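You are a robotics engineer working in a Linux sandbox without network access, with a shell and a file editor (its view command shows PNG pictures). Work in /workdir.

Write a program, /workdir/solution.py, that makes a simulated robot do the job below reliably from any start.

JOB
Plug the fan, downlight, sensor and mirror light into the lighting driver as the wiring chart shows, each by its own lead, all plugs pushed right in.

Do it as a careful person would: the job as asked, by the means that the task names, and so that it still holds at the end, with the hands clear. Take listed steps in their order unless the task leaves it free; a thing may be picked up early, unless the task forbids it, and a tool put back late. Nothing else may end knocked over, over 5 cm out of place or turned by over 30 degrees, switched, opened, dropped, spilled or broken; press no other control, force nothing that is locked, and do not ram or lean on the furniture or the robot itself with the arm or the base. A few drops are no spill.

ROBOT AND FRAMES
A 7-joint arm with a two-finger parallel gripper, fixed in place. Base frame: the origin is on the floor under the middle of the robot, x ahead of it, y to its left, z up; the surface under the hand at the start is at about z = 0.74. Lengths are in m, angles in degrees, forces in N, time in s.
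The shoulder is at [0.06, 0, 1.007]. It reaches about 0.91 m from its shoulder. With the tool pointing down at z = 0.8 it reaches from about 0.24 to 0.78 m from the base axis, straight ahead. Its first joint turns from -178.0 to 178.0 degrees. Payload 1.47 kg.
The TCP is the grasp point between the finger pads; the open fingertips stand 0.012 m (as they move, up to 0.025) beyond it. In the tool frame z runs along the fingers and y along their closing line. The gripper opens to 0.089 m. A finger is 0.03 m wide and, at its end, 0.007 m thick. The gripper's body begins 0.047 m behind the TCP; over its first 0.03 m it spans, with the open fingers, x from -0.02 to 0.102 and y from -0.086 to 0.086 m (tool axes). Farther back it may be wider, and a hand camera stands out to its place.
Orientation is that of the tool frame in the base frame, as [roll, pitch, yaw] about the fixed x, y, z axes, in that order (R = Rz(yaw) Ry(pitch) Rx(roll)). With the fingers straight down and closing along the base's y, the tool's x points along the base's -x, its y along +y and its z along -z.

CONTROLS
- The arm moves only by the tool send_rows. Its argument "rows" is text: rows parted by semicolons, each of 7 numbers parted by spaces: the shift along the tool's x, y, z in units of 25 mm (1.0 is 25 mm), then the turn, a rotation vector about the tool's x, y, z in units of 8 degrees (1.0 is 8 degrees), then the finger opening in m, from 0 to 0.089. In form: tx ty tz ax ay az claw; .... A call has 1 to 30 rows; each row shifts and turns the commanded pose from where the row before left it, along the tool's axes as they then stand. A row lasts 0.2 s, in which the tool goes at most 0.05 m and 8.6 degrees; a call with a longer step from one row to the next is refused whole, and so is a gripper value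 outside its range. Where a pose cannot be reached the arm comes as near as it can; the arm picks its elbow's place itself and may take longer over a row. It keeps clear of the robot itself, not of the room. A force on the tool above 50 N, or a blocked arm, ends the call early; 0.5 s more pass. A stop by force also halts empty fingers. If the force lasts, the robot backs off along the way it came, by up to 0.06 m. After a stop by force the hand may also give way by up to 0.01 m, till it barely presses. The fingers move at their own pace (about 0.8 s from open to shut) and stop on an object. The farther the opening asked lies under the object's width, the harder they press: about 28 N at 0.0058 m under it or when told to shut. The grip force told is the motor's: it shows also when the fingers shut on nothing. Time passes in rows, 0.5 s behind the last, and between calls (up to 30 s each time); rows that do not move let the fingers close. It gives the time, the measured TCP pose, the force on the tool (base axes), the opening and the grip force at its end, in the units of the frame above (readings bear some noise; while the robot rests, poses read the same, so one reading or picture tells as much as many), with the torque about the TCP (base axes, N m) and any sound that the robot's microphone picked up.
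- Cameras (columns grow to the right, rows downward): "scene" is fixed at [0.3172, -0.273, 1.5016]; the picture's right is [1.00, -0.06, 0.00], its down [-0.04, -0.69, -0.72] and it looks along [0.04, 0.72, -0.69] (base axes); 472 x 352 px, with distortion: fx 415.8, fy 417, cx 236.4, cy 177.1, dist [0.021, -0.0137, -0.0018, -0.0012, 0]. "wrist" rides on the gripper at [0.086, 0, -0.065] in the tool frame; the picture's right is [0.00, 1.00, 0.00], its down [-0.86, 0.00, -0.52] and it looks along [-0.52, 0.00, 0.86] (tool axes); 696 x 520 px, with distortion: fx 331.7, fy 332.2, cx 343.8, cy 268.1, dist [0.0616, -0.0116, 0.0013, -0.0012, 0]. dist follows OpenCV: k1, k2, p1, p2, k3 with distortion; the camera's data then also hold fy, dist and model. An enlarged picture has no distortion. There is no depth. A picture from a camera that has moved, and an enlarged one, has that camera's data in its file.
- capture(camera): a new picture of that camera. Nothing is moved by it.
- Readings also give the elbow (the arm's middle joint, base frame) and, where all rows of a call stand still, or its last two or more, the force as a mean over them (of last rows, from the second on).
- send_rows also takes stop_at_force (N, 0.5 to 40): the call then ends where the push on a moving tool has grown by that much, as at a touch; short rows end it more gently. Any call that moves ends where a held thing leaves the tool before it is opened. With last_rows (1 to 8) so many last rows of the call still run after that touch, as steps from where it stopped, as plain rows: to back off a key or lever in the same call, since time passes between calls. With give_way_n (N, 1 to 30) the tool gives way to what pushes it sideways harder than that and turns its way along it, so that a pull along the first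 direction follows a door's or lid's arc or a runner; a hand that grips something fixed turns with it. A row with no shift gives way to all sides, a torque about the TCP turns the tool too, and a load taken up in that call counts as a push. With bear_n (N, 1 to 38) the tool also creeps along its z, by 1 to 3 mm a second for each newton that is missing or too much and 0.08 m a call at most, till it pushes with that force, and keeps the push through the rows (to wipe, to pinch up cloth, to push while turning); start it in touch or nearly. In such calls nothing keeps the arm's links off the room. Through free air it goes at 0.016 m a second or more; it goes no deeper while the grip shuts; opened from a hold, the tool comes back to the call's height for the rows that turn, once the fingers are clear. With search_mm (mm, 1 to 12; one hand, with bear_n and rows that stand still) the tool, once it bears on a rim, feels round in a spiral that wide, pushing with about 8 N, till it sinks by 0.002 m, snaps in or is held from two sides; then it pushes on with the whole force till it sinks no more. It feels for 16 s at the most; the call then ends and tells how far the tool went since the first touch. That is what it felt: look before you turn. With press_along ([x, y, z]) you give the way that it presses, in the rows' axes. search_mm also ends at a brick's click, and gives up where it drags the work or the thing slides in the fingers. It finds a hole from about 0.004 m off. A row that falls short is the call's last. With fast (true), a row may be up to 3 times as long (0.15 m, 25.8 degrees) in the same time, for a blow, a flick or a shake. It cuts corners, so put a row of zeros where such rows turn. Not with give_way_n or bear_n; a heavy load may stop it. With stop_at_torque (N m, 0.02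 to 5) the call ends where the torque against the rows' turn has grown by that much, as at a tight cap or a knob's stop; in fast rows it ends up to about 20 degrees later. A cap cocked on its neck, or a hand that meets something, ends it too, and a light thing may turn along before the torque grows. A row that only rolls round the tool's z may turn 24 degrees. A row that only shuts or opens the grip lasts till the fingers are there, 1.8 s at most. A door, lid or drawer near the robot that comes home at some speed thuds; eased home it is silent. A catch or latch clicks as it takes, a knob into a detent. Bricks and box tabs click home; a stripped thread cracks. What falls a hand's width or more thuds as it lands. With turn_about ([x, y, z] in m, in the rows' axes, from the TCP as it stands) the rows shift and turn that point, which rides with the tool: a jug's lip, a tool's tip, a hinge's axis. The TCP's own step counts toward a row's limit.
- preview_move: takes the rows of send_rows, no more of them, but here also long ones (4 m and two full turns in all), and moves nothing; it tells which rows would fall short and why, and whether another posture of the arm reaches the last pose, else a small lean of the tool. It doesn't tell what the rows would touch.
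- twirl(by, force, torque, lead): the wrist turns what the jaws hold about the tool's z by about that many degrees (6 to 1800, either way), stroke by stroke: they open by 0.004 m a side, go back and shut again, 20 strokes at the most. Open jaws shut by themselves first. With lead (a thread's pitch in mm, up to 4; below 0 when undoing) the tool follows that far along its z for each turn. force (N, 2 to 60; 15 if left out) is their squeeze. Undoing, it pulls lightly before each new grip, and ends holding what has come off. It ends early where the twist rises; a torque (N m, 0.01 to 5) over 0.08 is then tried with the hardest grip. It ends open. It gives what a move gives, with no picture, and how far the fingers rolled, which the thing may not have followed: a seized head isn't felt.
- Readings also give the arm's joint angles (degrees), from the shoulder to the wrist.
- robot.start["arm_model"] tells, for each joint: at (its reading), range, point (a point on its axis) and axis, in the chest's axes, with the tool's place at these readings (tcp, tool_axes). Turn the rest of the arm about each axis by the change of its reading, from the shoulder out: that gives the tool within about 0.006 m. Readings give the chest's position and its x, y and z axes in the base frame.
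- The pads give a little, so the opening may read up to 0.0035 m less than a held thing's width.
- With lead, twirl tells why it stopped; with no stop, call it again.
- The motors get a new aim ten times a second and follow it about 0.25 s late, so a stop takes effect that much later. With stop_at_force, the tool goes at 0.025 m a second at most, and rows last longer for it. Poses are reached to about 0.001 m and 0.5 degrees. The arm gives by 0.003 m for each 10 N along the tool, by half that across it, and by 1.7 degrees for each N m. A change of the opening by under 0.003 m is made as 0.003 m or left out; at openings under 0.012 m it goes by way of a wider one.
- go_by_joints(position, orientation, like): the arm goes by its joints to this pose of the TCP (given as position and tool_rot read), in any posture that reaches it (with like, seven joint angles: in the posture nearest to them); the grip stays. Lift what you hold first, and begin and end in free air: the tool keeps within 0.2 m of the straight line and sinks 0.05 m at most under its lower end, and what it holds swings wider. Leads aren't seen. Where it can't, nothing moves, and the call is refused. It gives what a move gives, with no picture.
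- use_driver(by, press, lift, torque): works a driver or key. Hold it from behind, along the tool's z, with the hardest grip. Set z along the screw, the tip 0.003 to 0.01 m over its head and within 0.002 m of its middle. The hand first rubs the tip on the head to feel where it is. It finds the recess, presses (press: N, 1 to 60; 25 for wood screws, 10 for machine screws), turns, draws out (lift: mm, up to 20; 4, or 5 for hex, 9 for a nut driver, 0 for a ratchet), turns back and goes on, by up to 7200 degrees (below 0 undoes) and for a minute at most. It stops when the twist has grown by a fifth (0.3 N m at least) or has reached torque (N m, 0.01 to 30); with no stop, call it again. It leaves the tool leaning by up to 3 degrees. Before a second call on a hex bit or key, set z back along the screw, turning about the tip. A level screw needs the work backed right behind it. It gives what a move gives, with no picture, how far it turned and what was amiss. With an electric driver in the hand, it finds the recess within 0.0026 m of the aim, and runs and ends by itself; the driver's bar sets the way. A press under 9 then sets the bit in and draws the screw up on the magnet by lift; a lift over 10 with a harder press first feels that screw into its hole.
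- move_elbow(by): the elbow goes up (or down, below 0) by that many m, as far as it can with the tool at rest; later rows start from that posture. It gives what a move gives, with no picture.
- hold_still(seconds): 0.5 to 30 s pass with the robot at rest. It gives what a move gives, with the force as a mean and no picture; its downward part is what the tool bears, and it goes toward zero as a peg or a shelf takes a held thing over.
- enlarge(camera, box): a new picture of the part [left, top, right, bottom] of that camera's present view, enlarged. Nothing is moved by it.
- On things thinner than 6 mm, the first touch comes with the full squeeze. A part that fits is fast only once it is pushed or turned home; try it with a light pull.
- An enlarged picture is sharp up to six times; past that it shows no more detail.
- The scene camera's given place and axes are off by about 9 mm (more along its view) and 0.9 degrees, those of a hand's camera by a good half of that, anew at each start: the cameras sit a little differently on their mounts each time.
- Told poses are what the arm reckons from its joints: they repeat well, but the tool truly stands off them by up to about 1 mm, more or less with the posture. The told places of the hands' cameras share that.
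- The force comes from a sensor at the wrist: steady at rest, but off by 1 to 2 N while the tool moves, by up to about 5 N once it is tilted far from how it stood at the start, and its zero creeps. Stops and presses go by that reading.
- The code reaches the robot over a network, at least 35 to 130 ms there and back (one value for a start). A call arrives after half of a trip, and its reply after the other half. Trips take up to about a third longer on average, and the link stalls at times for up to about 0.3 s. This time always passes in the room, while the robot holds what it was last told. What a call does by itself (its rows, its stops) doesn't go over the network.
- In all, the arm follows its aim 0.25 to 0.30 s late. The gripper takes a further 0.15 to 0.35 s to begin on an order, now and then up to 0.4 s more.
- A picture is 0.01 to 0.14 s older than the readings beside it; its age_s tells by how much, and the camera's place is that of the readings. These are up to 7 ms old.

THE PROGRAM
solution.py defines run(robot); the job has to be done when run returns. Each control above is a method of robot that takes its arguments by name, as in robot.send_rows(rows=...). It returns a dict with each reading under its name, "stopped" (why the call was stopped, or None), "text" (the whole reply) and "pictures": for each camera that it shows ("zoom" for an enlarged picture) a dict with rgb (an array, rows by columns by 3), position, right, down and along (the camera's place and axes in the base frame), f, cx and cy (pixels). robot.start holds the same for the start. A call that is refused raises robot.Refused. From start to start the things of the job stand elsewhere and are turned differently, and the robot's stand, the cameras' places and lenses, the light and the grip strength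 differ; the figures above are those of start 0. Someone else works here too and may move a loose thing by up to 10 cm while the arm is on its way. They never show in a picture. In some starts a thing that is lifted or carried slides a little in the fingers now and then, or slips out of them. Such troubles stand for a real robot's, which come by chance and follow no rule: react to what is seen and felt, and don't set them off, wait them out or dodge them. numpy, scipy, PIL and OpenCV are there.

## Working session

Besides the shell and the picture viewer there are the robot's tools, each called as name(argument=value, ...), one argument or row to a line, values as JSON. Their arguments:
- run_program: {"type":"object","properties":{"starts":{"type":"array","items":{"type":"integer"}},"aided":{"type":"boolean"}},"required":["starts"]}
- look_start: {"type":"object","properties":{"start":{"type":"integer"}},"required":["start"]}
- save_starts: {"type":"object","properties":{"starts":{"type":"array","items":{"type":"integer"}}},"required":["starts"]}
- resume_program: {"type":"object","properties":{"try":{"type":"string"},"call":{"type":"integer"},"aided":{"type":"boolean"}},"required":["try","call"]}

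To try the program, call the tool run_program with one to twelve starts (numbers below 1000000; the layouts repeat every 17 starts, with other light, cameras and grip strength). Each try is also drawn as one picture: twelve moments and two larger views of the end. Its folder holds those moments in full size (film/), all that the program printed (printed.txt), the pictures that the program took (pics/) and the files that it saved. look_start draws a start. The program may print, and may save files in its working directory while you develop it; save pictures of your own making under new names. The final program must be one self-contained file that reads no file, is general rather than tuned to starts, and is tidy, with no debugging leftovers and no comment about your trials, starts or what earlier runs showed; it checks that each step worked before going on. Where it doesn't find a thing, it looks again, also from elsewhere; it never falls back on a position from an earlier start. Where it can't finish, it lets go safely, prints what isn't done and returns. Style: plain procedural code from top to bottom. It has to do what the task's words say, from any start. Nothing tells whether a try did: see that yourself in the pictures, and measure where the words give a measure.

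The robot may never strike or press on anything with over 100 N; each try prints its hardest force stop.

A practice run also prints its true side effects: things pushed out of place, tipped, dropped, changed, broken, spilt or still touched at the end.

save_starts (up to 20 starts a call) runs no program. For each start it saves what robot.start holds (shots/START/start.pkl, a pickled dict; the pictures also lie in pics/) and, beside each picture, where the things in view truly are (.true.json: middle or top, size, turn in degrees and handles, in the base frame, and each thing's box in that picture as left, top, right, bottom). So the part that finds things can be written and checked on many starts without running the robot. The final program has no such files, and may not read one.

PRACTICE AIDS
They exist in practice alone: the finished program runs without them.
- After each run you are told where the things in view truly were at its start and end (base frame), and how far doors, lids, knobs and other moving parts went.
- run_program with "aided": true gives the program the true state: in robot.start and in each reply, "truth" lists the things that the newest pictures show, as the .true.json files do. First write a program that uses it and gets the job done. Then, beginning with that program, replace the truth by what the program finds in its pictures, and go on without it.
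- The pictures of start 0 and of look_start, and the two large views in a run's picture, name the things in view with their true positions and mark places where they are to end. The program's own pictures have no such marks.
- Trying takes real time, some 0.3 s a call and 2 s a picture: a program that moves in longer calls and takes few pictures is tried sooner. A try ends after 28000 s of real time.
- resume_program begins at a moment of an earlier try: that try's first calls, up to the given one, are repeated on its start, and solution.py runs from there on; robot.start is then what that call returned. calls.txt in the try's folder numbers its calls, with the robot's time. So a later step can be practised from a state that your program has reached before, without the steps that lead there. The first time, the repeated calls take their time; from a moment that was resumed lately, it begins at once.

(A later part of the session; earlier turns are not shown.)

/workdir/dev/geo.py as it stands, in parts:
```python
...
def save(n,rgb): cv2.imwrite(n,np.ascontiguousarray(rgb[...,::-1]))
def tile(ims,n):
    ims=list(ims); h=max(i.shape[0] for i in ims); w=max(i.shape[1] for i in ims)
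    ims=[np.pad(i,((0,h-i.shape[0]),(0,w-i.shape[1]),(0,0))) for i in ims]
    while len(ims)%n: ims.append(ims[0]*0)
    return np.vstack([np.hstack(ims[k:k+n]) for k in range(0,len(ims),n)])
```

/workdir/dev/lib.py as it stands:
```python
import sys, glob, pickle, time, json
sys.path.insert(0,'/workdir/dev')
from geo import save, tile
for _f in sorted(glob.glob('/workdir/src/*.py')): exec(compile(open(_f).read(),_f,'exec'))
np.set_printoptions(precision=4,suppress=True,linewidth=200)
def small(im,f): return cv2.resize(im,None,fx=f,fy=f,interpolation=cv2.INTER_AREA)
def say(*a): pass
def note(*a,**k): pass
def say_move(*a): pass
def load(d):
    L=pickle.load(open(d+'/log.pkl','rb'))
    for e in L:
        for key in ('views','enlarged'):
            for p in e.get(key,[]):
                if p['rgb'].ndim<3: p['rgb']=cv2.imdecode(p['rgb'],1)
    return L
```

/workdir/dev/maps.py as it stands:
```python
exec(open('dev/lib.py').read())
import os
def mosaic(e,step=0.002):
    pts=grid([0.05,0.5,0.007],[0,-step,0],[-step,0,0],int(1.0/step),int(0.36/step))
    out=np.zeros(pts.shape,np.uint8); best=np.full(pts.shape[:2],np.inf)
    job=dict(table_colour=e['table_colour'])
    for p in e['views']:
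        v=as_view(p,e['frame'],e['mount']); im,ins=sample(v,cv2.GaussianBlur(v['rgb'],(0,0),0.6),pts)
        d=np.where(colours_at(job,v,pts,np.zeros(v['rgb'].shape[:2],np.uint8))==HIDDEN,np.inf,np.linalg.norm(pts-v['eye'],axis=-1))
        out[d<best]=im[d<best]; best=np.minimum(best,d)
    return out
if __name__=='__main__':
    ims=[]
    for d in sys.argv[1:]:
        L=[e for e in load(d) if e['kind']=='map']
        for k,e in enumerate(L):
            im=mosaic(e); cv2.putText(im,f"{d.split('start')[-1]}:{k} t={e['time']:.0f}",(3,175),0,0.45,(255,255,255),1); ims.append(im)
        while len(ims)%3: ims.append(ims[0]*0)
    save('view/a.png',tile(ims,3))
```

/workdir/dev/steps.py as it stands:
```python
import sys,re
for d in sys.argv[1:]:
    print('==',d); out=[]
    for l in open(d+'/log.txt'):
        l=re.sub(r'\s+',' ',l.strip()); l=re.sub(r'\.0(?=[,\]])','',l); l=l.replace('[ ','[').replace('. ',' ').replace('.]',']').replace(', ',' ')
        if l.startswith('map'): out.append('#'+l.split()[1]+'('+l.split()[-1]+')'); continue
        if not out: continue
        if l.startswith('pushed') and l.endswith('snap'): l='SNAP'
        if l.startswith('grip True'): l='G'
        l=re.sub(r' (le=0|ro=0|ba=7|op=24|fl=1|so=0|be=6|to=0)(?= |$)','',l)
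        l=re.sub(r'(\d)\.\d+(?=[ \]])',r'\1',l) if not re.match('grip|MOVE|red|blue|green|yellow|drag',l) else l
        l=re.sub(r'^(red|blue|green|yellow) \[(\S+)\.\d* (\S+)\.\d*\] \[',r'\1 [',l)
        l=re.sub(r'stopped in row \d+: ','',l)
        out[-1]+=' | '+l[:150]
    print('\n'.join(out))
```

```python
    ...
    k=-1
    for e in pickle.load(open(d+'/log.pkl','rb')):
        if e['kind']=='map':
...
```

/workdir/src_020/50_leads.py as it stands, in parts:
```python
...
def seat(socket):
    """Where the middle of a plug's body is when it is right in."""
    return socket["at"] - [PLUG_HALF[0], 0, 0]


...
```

```bash
cd /workdir; python3 dev/steps.py runs/022_start{19,30} | cut -c1-400 | awk '/^==/{n=0} n++<9'; echo; tail -5 runs/022_start42/log.txt; cat runs/022_start42/printed.txt | tail; tail -3 runs/022_start42/calls.txt; free -g | head -2; nproc
```

```text
== runs/022_start19
#0(0) | lay out [-101 253 2 ] [249 251] tu=0 ba=0 fl=-2 be=4 to=0 from 291 to [-210 380] -75 | G | creep hard fast 26 [3 3 3 2 2 2 2 2 2 2 2 ] | held 0.002
#1(0) | red [-116 192 7] [-42 0 -0] -> 0.325 | lay out [-242 313 11] [159 341] tu=-360 ba=0 fl=-2 to=0 from 408 to [-130 260] -105 | G | MOVE [-160 220 456] [-222 0 0] got [-204 271 333] [-222 0 0] F [0 -1 1] 0.0036 J [105 17 -7 78 2 85 95] : the force on the tool changed by as much as  | creep light fast 16 [3 3 3 3 3] | held 0.0036
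#2(0) | lay out [-228 155 16] [240 261] tu=0 ba=0 fl=-2 from 110 to [-230 -140] 75 | grip False short 0.4 width 0.014
#3(0) | no hold [-224 164 7] True | no hold [-250 152 7] True | nothing to do
#4(0) | no hold [-218 152 7] True | no hold [-276 140 7] True | nothing to do
#5(0) | lay out [-20 -380 2 ] [250 251] tu=-360 le=12 ba=0 fl=-2 be=0 to=0 from 101 to [-230 360] -75 | G | creep light slow 60 [2 3 3 3 3 3 3 3 3 3 3 3] | held 0.0036
#6(0) | blue [-138 138 7] [-62 0 2] -> 0.18 | plug in tu=0 | G | SNAP
#7(1) | blue [-169 96 7] [-53 0 2] -> 0.069 | plug in tu=0 | G | SNAP
== runs/022_start30
#0(0) | yellow [-149 181 7] [-54 0 2] -> 0.023 | plug in tu=0 | G | SNAP
#1(1) | yellow [-202.1 18 ] [-203 18 7] [-67 0 1] -> -0.18 | plug in tu=0 | G | SNAP
#2(2) | lay out [-58 334 2 ] [241 259] tu=0 ba=0 fl=-2 be=4 to=0 from 281 to [-230 400] -75 | G | creep hard fast 29 [3 3 3 3 2 2 2 2 2 2 2] | held 0.0024
#3(2) | no hold [-276 118 7] True | no hold [-276 180 7] True | nothing to do
#4(2) | no hold [-276 298 7] True | no hold [-268 240 7] True | nothing to do
#5(2) | lay out [-117 -256 2 ] [248 252] tu=-360 ba=0 fl=-2 be=4 to=0 from 439 to [-230 -120] 75 | G | creep light fast 31 [3 3 3 3 3 3 3 3 3 3 3 3] | held 0.0036
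#6(2) | blue [-120 107.5] [-121 107 8] [78 -5 -1] -> 0.069 | plug in tu=-360 | G | SNAP
#7(3) | blue [-209 129 7] [64 0 -3] -> 0.18 | plug in tu=-360 | G | SNAP

   plug in tu=-360 le=0 ro=0 ba=7 op=24 fl=1 so=0 be=6 to=0
   grip True short 0.5 width 0.0139
   pushed [ 1.3 -1.4 -1. ] snap
map 11 t 824 in 8
   seat green [ 0.7  0.1 -0.3] [ 0.4  0.9 -0.9] 0.73
488 836.9 s capture
489 837.6 s enlarge
490 840.9 s send_rows
               total        used        free      shared  buff/cache   available
Mem:               3           0           2           0           1           3
2
```

```bash
cd /workdir && grep -h creep runs/022_*/log.txt | sed 's/  */ /g; s/ creep //' | sort
```

```text
hard fast 26 [3.6 3.6 3.1 2.8 2.8 2.5 2.5 2.5 2.5 2. 2. ]
hard fast 26 [3.6 3.6 3.6 3.2 3.2 3.2 3.2 3.2 3.2 3.2 3.2]
hard fast 27 [3.6 3.6 3.2 2.4 2.4 2.4 2.4 2.4 2.4 1.9 1.9]
hard fast 27 [3.6 3.6 3.2 2.7 2.7 2.7 2.7 2.7 2.7 2.7 2.7]
hard fast 28 [3.6 3.6 3.6 3.2 3.2 3.2 3.2 2.9 2.9 2.9 2.9]
hard fast 28 [3.6 3.6 3.6 3.2 3.2 3.2 3.2 3.2 3.2 3.2 3.2]
hard fast 28 [3.7 3.7 3.1 2.7 2.7 2.4 2.4 2.4 2.4 2.4 2.4]
hard fast 29 [3.6 3.6 3.6 3.2 2.7 2.7 2.7 2.7 2.7 2.7 2.4]
hard fast 30 [3.2 3.2 3.2 3.2 3.2 3.2 3.2 3.2 3.2 3.2 3.2]
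hard fast 31 [2.9 2.9 2.9 2.9 2.9 2.9 2.9 2.9 2.9 2.9 2.9]
hard fast 32 [3.6 3.6 3.1 3.1 3.1 3.1 3.1 3.1 3.1 3.1 3.1]
hard fast 33 [2.7 2.7 2.7 2.4 2.4 2.4 2.4 2.4 2.4 2.4 2.4]
hard slow 34 [3.6 3.2 3.2 3.2 3.2 3.2 3.2 3.2 2.9 2.9 2.9]
hard slow 43 [3.6 3.6 3.1 3.1 3.1 3.1 3.1 2.9 3.1 3.1 2.9]
hard slow 44 [3.7 3.7 3.7 3.7 3.7 3.7 3.7 3.7 3.7 3.7 3.1]
hard slow 46 [3.6 3.6 3.2 3.2 3.2 3.2 3.2 3.2 2.9 2.9 2.9]
hard slow 46 [3.6 3.6 3.6 2.8 2. 2. 2. 1.1 0. ]
hard slow 46 [3.7 3.7 3.1 3.7 3.7 3.7 3.7 3.7 3.7 3.7 3.7]
hard slow 5 [3.2 3.2 3.2]
hard slow 6 [3.6 3.6 3.6]
light fast 16 [3.1 3.6 3.6 3.6 3.6]
light fast 31 [3.6 3.6 3.6 3.6 3.6 3.6 3.6 3.6 3.6 3.6 3.6 3.6]
light fast 31 [3.6 3.6 3.6 3.6 3.6 3.6 3.6 3.6 3.6 3.6 3.6 4. ]
light fast 32 [3.2 3.6 3.6 3.6 3.6 3.6 3.6 3.6 3.6 3.6 3.6 3.6]
light fast 37 [3.2 3.6 3.6 3.6 3.6 3.6 3.6 3.6 3.6 3.6 3.6 3.6]
light fast 37 [3.7 4.1 4.1 3.7 3.7 3.7 3.7 3.7 3.7 3.7 4.1 4.1]
light slow 42 [3.6 4. 4. 3.6 3.6 3.6 3.6 3.6 3.6 3.6 3.6 3.6]
light slow 43 [3.6 4. 4. 3.6 3.6 3.6 3.6 3.6 3.6 3.6 3.6 3.6]
light slow 43 [3.7 4.1 4.1 3.7 3.7 3.7 3.7 3.7 4.1 4.1 4.1 4.1]
light slow 43 [3.7 4.1 4.1 4.1 3.7 3.7 3.7 3.7 3.7 3.7 4.1 4.1]
light slow 45 [3.6 3.6 3.6 3.6 3.6 3.6 3.6 3.6 3.6 3.6 3.6 3.6]
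light slow 45 [3.6 4. 4. 4. 3.6 3.6 3.6 3.6 3.6 3.6 4. 4. ]
light slow 46 [3.6 4. 4. 3.6 3.6 3.6 3.6 3.6 3.6 3.6 4. 4. ]
light slow 58 [2.9 3.6 3.6 3.1 3.1 3.1 3.1 3.1 3.1 3.1 3.1 3.1]
light slow 59 [2.8 3.6 3.6 3.6 3.6 3.6 3.6 3.6 3.6 3.6 3.6 3.6]
light slow 59 [2.9 3.6 3.6 3.6 3.6 3.6 3.6 3.6 3.6 3.6 3.6 3.6]
light slow 60 [2.8 3.6 3.6 3.6 3.6 3.6 3.6 3.6 3.6 3.6 3.6 3.6]
```

```bash
cd /workdir && dmesg 2>/dev/null | tail -3; cat /sys/fs/cgroup/memory.events 2>/dev/null; ls -la runs/022_start{42,19,37}/log.pkl; du -sh runs; df -h /workdir | tail -1; cat > dev/maps2.py <<'EOF'
exec(open('dev/maps.py').read().split("if __name__")[0])
ims=[]
for a in sys.argv[1:]:
    d,ks=a.split(':'); L=[e for e in pickle.load(open('runs/'+d+'/log.pkl','rb')) if e['kind']=='map']
    for k in map(int,ks.split(',')):
        e=L[k]
        for p in e['views']: p['rgb']=cv2.imdecode(p['rgb'],1)
        im=mosaic(e); cv2.putText(im,f"{d.split('start')[-1]}:{k} t={e['time']:.0f}",(3,175),0,0.45,(255,255,255),1); ims.append(im)
save('view/a.png',tile(ims,3))
EOF
python3 dev/maps2.py 022_start19:0,1,2,3,4,6 022_start30:1,2,3; python3 - <<'EOF'
import cv2,glob,numpy as np
fs=sorted(glob.glob('/workdir/runs/022_start34/pics/*wrist.png')); print(len(fs))
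ims=[cv2.resize(cv2.imread(f),(348,260)) for f in fs[:12]]
cv2.imwrite('/workdir/view/b.png',np.vstack([np.hstack(ims[k:k+4]) for k in (0,4,8)]))
EOF
```

```text
-rw-r--r-- 1 agent agent 480510057 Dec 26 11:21 runs/022_start19/log.pkl
-rw-r--r-- 1 agent agent 231270018 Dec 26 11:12 runs/022_start37/log.pkl
18G	runs
/dev/vda        252G   20G   62G  24% /
29ls: cannot access 'runs/022_start42/log.pkl': No such file or directory
```

View /workdir/view/a.png

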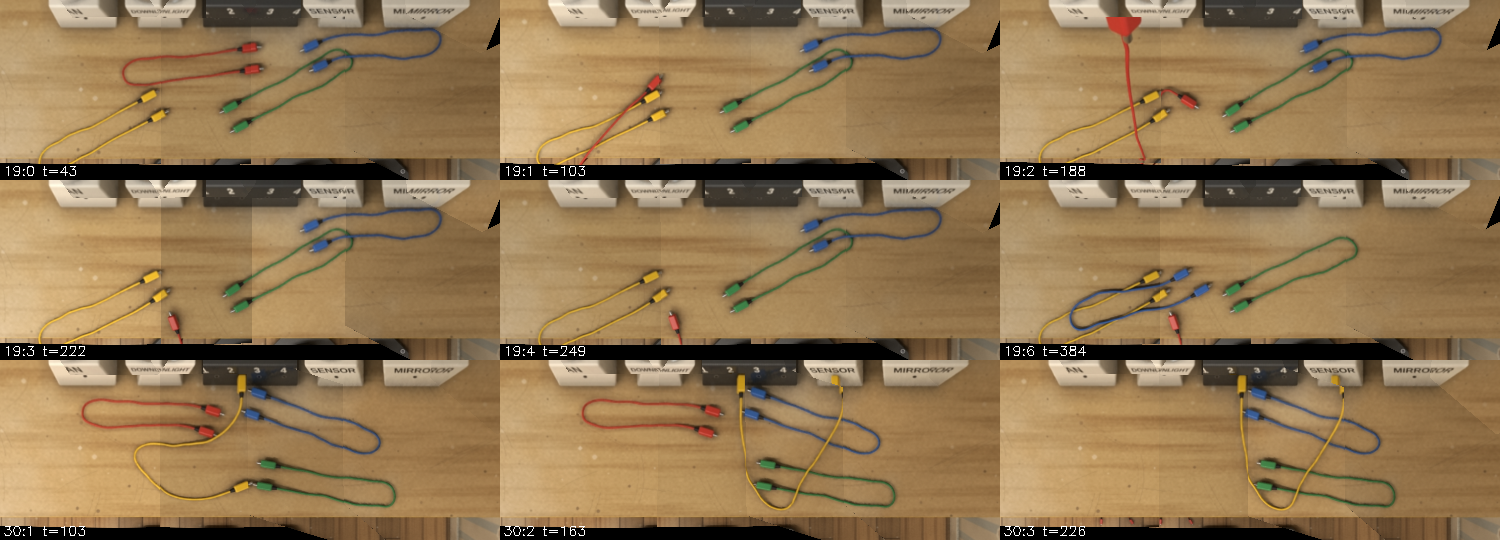

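View /workdir/view/b.png

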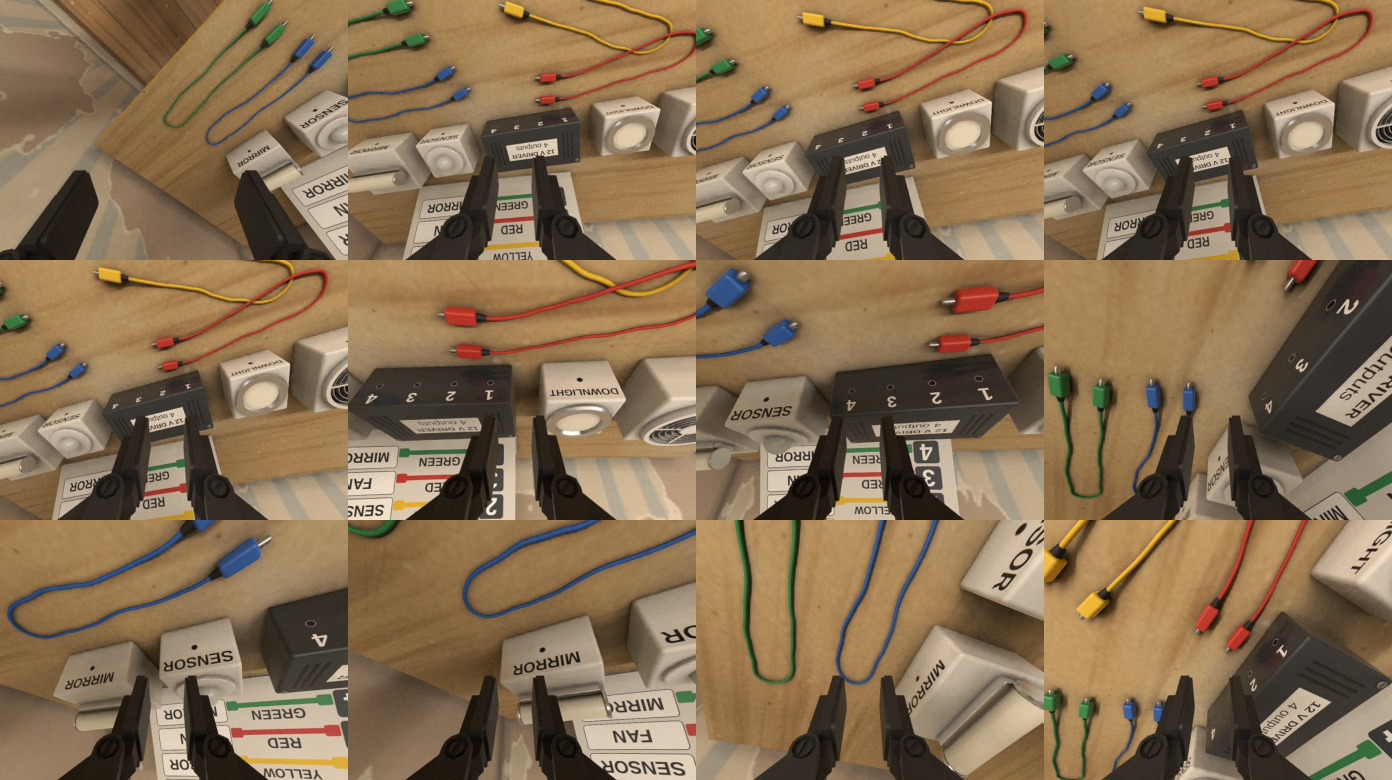

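```bash
cd /workdir && cat runs/022_start34/log.txt | cut -c1-220 | head; grep -h MOVE runs/022_start{37,38,42,43,28,31,33,27,32}/log.txt | cut -c1-220; python3 - <<'EOF'
import json,glob,numpy as np
for d in sorted(glob.glob('/workdir/runs/02[02]_start*')):
    j=json.load(open(d+'/pics/000_scene.json')); p=np.array(j['position']); w=json.load(open(d+'/pics/000_wrist.json'))
    print(d[-11:],p.round(2),round(np.degrees(np.arctan2(p[1],p[0]-0.06))),np.round(w['position'],2),end=' | ')
    print()
EOF
```

```text
   MOVE [-40, 290, 126] [-55, 0, 0] got [-64, 50, 247] [-19, 0, 0] F [0, 0, 0] 0.0236 J [175, -43, -93, 97, -44, 83, -118]  
   MOVE [-56, 299, 128] [10, 25, 0] got [-65, 58, 244] [-17, 1, 0] F [0, 0, 0] 0.0236 J [175, -42, -93, 99, -43, 80, -119]  
   MOVE [-61, 266, 123] [30, 5, 0] got [-65, 59, 243] [-17, 1, 0] F [0, 0, 0] 0.0236 J [175, -44, -92, 98, -46, 82, -118]  
   MOVE [-40, 330, 126] [-55, 0, 0] got [-55, 36, 126] [-62, 0, 0] F [0, 0, 0] 0.0236 J [176, -68, -90, 104, -68, 84, -65]  
   MOVE [-56, 339, 128] [10, 25, 0] got [-55, 36, 126] [-62, 0, 0] F [0, 0, 0] 0.0236 J [176, -68, -90, 103, -68, 84, -65]  
   MOVE [-61, 306, 123] [30, 5, 0] got [-55, 36, 126] [-62, 0, 0] F [0, 0, 0] 0.0236 J [175, -69, -90, 104, -70, 85, -65]  
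   MOVE [-55, 160, 128] [0, 25, 0] got [-54, 36, 126] [-62, 0, 0] F [0, 0, 0] 0.0236 J [175, -68, -90, 104, -69, 84, -65]  
   MOVE [-40, 250, 126] [-55, 0, 0] got [-52, 34, 127] [-62, 0, 0] F [0, 0, 0] 0.0236 J [175, -65, -92, 103, -66, 82, -67]  
   MOVE [-56, 259, 128] [10, 25, 0] got [-52, 33, 126] [-61, 0, 0] F [0, 0, 0] 0.0236 J [175, -66, -92, 103, -66, 82, -67]  
   MOVE [-61, 226, 123] [30, 5, 0] got [-52, 33, 127] [-61, 0, 0] F [0, 0, 0] 0.0236 J [175, -66, -92, 103, -67, 83, -67]  
   MOVE [-167, 31, 109] [-219, 0, 0] got [-165, 30, 107] [-219, 0, 0] F [3, 2, -2] 0.0032 J [44, -7, 11, 147, 2, 40, 47] : the force on the tool changed by as much as was aske 
   MOVE [-216, 81, 145] [-219, 0, 0] got [-215, 79, 139] [-219, 0, 0] F [3, 1, -1] 0.0036 J [30, -23, 35, 151, 17, 49, 45] : the force on the tool changed by as much as was aske 
   MOVE [-121, 270, 307] [0, -6, 0] got [-100, 250, 273] [0, -5, 0] F [0, 0, 0] 0.0239 J [77, 58, 12, 20, -8, 106, -143]  
   MOVE [-120, 162, 250] [-360, 0, 15] got [-85, 162, 217] [-360, 0, 15] F [0, -1, 0] 0.0239 J [144, 25, -86, 114, 44, 67, 175]  
   MOVE [-120, 70, 250] [-360, 0, 0] got [-62, 70, 187] [-360, 0, 0] F [-1, 0, 0] 0.0239 J [134, 29, -81, 114, 31, 64, 175]  
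   MOVE [-120, 70, 250] [-360, 8, 0] got [-81, 70, 207] [-360, 8, 0] F [0, 0, 0] 0.0241 J [135, 28, -82, 113, 32, 58, 175]  
/020_start1 [-0.23  0.43  1.55] 124 [0.24 0.38 1.1 ] | 
020_start10 [ 0.36 -0.27  1.5 ] -42 [0.13 0.43 1.17] | 
020_start12 [-0.34  0.56  1.37] 125 [0.35 0.21 1.09] | 
020_start15 [-0.53  0.64  1.72] 133 [0.16 0.32 1.09] | 
020_start17 [-0.55  0.85  1.64] 126 [0.18 0.42 1.07] | 
020_start20 [-0.3   0.28  1.48] 142 [0.27 0.29 1.16] | 
020_start21 [-0.24  0.79  1.5 ] 111 [0.27 0.33 1.17] | 
020_start25 [ 0.3  -0.16  1.64] -33 [0.12 0.42 1.17] | 
020_start26 [-0.31  0.4   1.53] 133 [0.34 0.09 1.13] | 
/020_start5 [-0.04  0.46  1.59] 102 [0.3  0.03 1.13] | 
/020_start6 [ 0.66 -0.01  1.62] -1 [0.06 0.44 1.1 ] | 
/020_start7 [-0.32  0.44  1.48] 131 [0.28 0.13 1.15] | 
022_start19 [-0.67  0.93  1.58] 128 [0.06 0.36 1.17] | 
022_start27 [-0.42  0.41  1.38] 140 [0.3  0.37 1.17] | 
022_start28 [-0.3   0.26  1.55] 144 [0.27 0.12 1.18] | 
022_start30 [-0.53  0.64  1.61] 132 [0.37 0.08 1.11] | 
022_start31 [-0.37  0.47  1.41] 132 [0.3  0.09 1.13] | 
022_start32 [-0.26  0.61  1.49] 118 [0.37 0.27 1.08] | 
022_start33 [0.03 0.47 1.58] 93 [ 0.37 -0.25  1.09] | 
022_start34 [-0.31  0.39  1.51] 134 [0.4  0.05 1.09] | 
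022_start37 [-0.35  0.35  1.42] 139 [0.2  0.37 1.13] | 
022_start38 [-0.31  0.66  1.49] 119 [0.14 0.35 1.14] | 
022_start42 [-0.12  0.7   1.56] 104 [-0.08  0.47  1.17] | 
022_start43 [-0.52  0.28  1.8 ] 154 [0.27 0.4  1.15] | 
```

View /workdir/runs/022_start34/film.png

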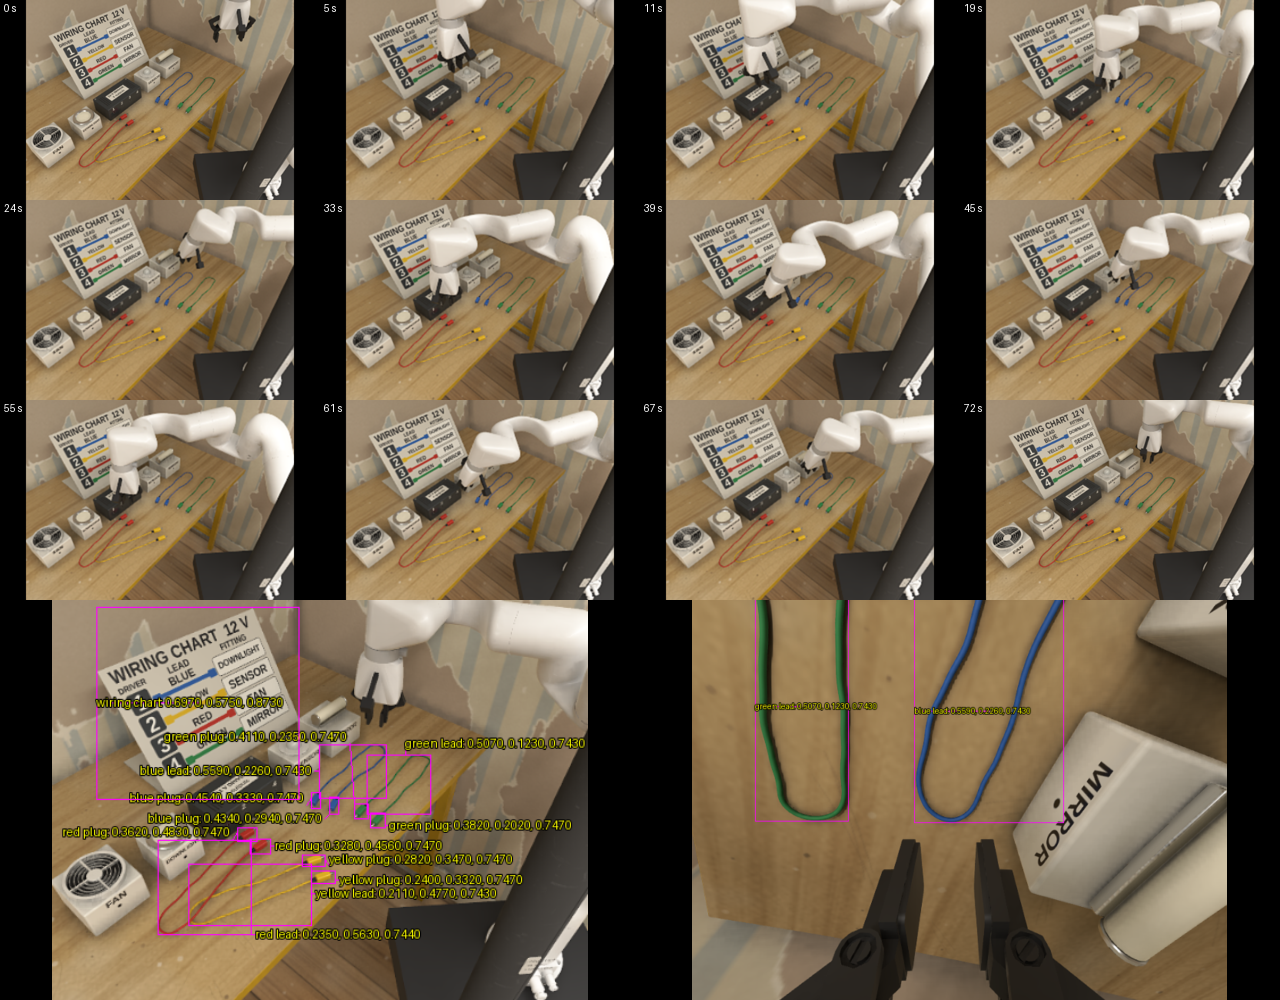

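```bash
cd /workdir && grep -h " seat " runs/022_*/log.txt | sed 's/[][]/ /g' | awk '{print $2,$3,$4,$5,$6,$7,$8,$9}' > /tmp/seat.txt; python3 - <<'EOF'
import numpy as np
R=[l.split() for l in open('/tmp/seat.txt')]
for c in ('blue','yellow','red','green'):
    A=np.array([r[1:] for r in R if r[0]==c],float); print(c,len(A),'x',A[:,0].min(),A[:,0].mean().round(2),A[:,0].max(),'fit',A[:,6].min(),np.median(A[:,6]))
print([r for r in R if float(r[7])<0.68 or float(r[1])<-0.5])
EOF
grep -h -A1 "press in" runs/022_*/log.txt | grep -v "^--" | paste - - | sed 's/  */ /g' | cut -c1-130 | sort | uniq -c | sort -rn | head -20
python3 dev/steps.py runs/022_start{37,28,31} | sed 's/| seat.*//; s/| creep[^|]*//' | cut -c1-260 | grep -v "plug in tu=-\?[0-9]* | G | SNAP$"
```

```text
blue 32 x -0.2 0.65 1.3 fit 0.83 0.895
yellow 32 x -0.0 0.59 1.4 fit 0.67 0.91
red 32 x -1.2 0.63 1.2 fit 0.72 0.88
green 33 x -0.2 0.66 1.3 fit 0.73 0.88
[['yellow', '0.8', '0.2', '-0.6', '-0.3', '1.', '0.', '0.67'], ['red', '-1.2', '0.8', '0.2', '-2.1', '-0.8', '1.1', '0.91']]
      2  press in tu=0 le=0 ro=0 ba=7 op=24 fl=1 so=0 be=6 to=0	 grip True short 1.1 width 0.014
      2  press in tu=0 le=0 ro=0 ba=7 op=24 fl=1 so=0 be=6 to=0	 grip True short 0.7 width 0.014
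      1  press in tu=0 le=20 ro=0 ba=7 op=24 fl=1 so=0 be=6 to=0	 grip True short 0.8 width 0.0141
      1  press in tu=0 le=10 ro=0 ba=7 op=24 fl=1 so=0 be=6 to=0	 grip True short 1.0 width 0.0139
      1  press in tu=0 le=0 ro=0 ba=7 op=24 fl=1 so=0 be=6 to=0	 grip True short 1.2 width 0.0139
      1  press in tu=0 le=0 ro=0 ba=7 op=24 fl=1 so=0 be=6 to=0	 grip True short 1.1 width 0.0141
      1  press in tu=0 le=0 ro=0 ba=7 op=24 fl=1 so=0 be=6 to=0	 grip True short 1.0 width 0.014
      1  press in tu=0 le=0 ro=0 ba=7 op=24 fl=1 so=0 be=6 to=0	 grip True short 0.8 width 0.0141
      1  press in tu=0 le=0 ro=0 ba=7 op=24 fl=1 so=0 be=6 to=0	 grip True short 0.7 width 0.0139
      1  press in tu=0 le=0 ro=0 ba=7 op=24 fl=1 so=0 be=6 to=0	 grip True short 0.6 width 0.0144
      1  press in tu=0 le=0 ro=0 ba=7 op=24 fl=1 so=0 be=6 to=0	 grip True short 0.6 width 0.0141
      1  press in tu=0 le=0 ro=0 ba=7 op=24 fl=1 so=0 be=6 to=0	 grip True short 0.6 width 0.014
      1  press in tu=0 le=0 ro=0 ba=7 op=24 fl=1 so=0 be=6 to=0	 grip True short 0.4 width 0.0139
      1  press in tu=-360 le=0 ro=0 ba=7 op=24 fl=1 so=0 be=6 to=0	 grip True short 0.9 width 0.014
      1  press in tu=-360 le=0 ro=0 ba=7 op=24 fl=1 so=0 be=6 to=0	 grip True short 0.9 width 0.0139
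      1  press in tu=-360 le=0 ro=0 ba=7 op=24 fl=1 so=0 be=6 to=0	 grip True short 0.5 width 0.0139
      1  press in tu=-360 le=0 ro=0 ba=7 op=24 fl=1 so=0 be=6 to=0	 grip True short 0.4 width 0.0141
== runs/022_start37
#0(0) | yellow [-127 8 7] [-87 0 1] -> 0.023 | plug in tu=0 ba=3 to=0.142 | G | SNAP
#2(2) | red [-45 45 7] [-48 0 -1] -> -0.023 | plug in tu=0 le=10 ba=12 op=20 be=3.45 | G | SNAP
#3(3) | red [-75.2 27.3] None None -> 0.325 | lay out [-167 30 9] [102] tu=-360 ba=0 fl=-2 to=0 from 321 to [-250 220] 0 | G | MOVE [-167 31 109] [-219 0 0] got [-165 30 107] [-219 0 0] F [3 2 -2] 0.0032 J [44 -7 11 147 2 40 47] : the force on the tool changed
#4(3) | red [-73.6 27.6] None None -> 0.325 | lay out [-216 80 3] [175] tu=-360 ba=0 fl=-2 be=5 from 321 to [-230 160] 60 | G | MOVE [-216 81 145] [-219 0 0] got [-215 79 139] [-219 0 0] F [3 1 -1] 0.0036 J [30 -23 35 151 17 49 45] : the force on the tool chan
#5(3) | red [-80 42 7] [28 0 1] -> 0.325 | lay out [-107 14 68] [88] tu=-360 ba=0 fl=-2 from 16 to [-210 240] 60 | grip False short 0.7 width 0.0
#6(3) | red [-80 42 7] [29 0 1] -> 0.325 | shift tu=-360 ba=-14 op=19 to=0 to [-122 62 26 ] -360.0 | G
#7(3) | red [-101 47 9] [36 -9 2] -> 0.325 | plug in tu=0 ro=-8 ba=3 op=20 be=5 to=0.0538 | G | SNAP
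#8(4) | lay out [-28 -285 2 ] [244 256] tu=-360 le=12 ba=0 fl=-2 be=0 to=0 from 108 to [-250 400] -75 | G | held 0.0036
#9(4) | blue [-167 178.7] [-167 179 7] [-54 0 1] -> 0.18 | plug in tu=0 to=0.204 | G | SNAP
#11(6) | green [-144 -115 7] [75 0 -2] -> -0.325 | plug in tu=-360 ba=12 to=0.0772 | G | SNAP
#13(8) 
#14(8) 
== runs/022_start28
#0(0) | yellow [-212 103 7] [-70 0 0] -> -0.18 | plug in tu=0 to=0.15 | grip False short 5.6 width 0.0236 | not picked
#2(1) | lay out [-252 175 1] [89] tu=-360 ba=0 fl=-2 be=3 from 276 to [-230 -60] 0 | G | held 0.0029
#4(2) | lay out [-207 246 2 ] [247 253] tu=0 ba=0 fl=-2 be=4 from 291 to [-230 400] -75 | G | held 0.0019
#7(4) | lay out [-92 -308 8 ] [219 281] tu=-360 ba=0 fl=-2 from 134 to [-230 360] -60 | G | held 0.0036
#9(5) | blue [-174 134 7] [-65 0 0] -> 0.069 | plug in tu=0 fl=4 be=2.2 | G | SNAP
#10(6) | lay out [-59 -358 2 ] [246 254] tu=-360 ba=0 fl=-2 be=4 to=0 from 122 to [-230 -440] 75 | G | held 0.0029
#13(8) 
#14(8) 
== runs/022_start31
#2(2) | lay out [-106 286 2 ] [250 250] tu=0 ba=0 fl=-2 be=4 from 275 to [-230 400] -75 | G | held 0.0036
#5(4) | lay out [-90 -337 2 ] [244 256] tu=-360 ba=0 fl=-2 be=4 to=0 from 107 to [-250 380] -60 | G | held 0.004
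#7(5) | blue [-174 152 7] [-50 0 3] -> 0.069 | plug in tu=0 fl=4 be=2.2 | G | SNAP
#8(6) | lay out [-207 -344 2 ] [249 251] tu=-360 ba=0 fl=-2 be=4 from 94 to [-230 -440] 75 | G | held 0.004
#10(7) | green [-195 -186 7] [69 0 1] -> -0.069 | plug in tu=-360 | G | search 4 [-2 -1 -1] | search 7 [-1 -1 -3] | pushed [2 -2 -5]
#12(8) 
#13(8) 
```

```bash
cd /workdir && sed -n '/map 10/,/map 12/p' runs/022_start31/log.txt | cut -c1-160; cat > /tmp/v.py <<'EOF'
exec(open('dev/maps.py').read().split("if __name__")[0])
dec=lambda p:{**p,'rgb':cv2.imdecode(p['rgb'],1)}
ims=[]
L=pickle.load(open('runs/022_start31/log.pkl','rb'))
H=[e for e in L if e['kind']=='hand']
for e in H[-3:]: ims.append(cv2.resize(dec(e['views'][0])['rgb'],(330,350)))
L=pickle.load(open('runs/022_start19/log.pkl','rb')); e=[e for e in L if e['kind']=='map'][3]
e['views']=[dec(p) for p in e['views']]
m=mosaic(e,0.001); ims.append(cv2.resize(m[220:337,290:400],(330,350))); pal=np.uint8([[0,0,255],[255,255,0],[255,0,0],[0,255,0],[0,0,0],[128,128,128],[60,60,60]])
ims.append(cv2.resize(pal[e['marks']][210:327,340:450],(330,350)))
top=np.hstack(ims); del L
L=pickle.load(open('runs/022_start37/log.pkl','rb')); M=[e for e in L if e['kind']=='map']; ims=[]
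for k in (0,2,3,5,6,7):
    e=M[k]; e['views']=[dec(p) for p in e['views']]; ims.append(cv2.resize(mosaic(e,0.001)[:,200:750],(550,360)))
save('view/a.png',np.vstack([top,np.hstack(ims[:3]),np.hstack(ims[3:])]))
EOF
python3 /tmp/v.py
```

```text
map 10 t 719 in 7
  green [-194.7 -187.5] [-195.0, -186.0, 7.0] [69.0, 0.0, 1.0] -> -0.069
   plug in tu=-360 le=0 ro=0 ba=7 op=24 fl=1 so=0 be=6 to=0
   grip True short 1.5 width 0.014
   search 4 [-2.9 -1.  -1.3]
   search 7 [-1.  -1.9 -3.9]
   pushed [ 2.8 -2.4 -5.2] 
map 11 t 835 in 7
  green [-105.7  -68.7] [-106.0, -68.0, 7.0] [25.0, 0.0, 4.0] -> -0.069
   plug in tu=-360 le=0 ro=0 ba=7 op=24 fl=1 so=0 be=6 to=0
   grip True short 1.8 width 0.014
   pushed [ 1.3 -1.4 -0.1] snap
map 12 t 909 in 8
```

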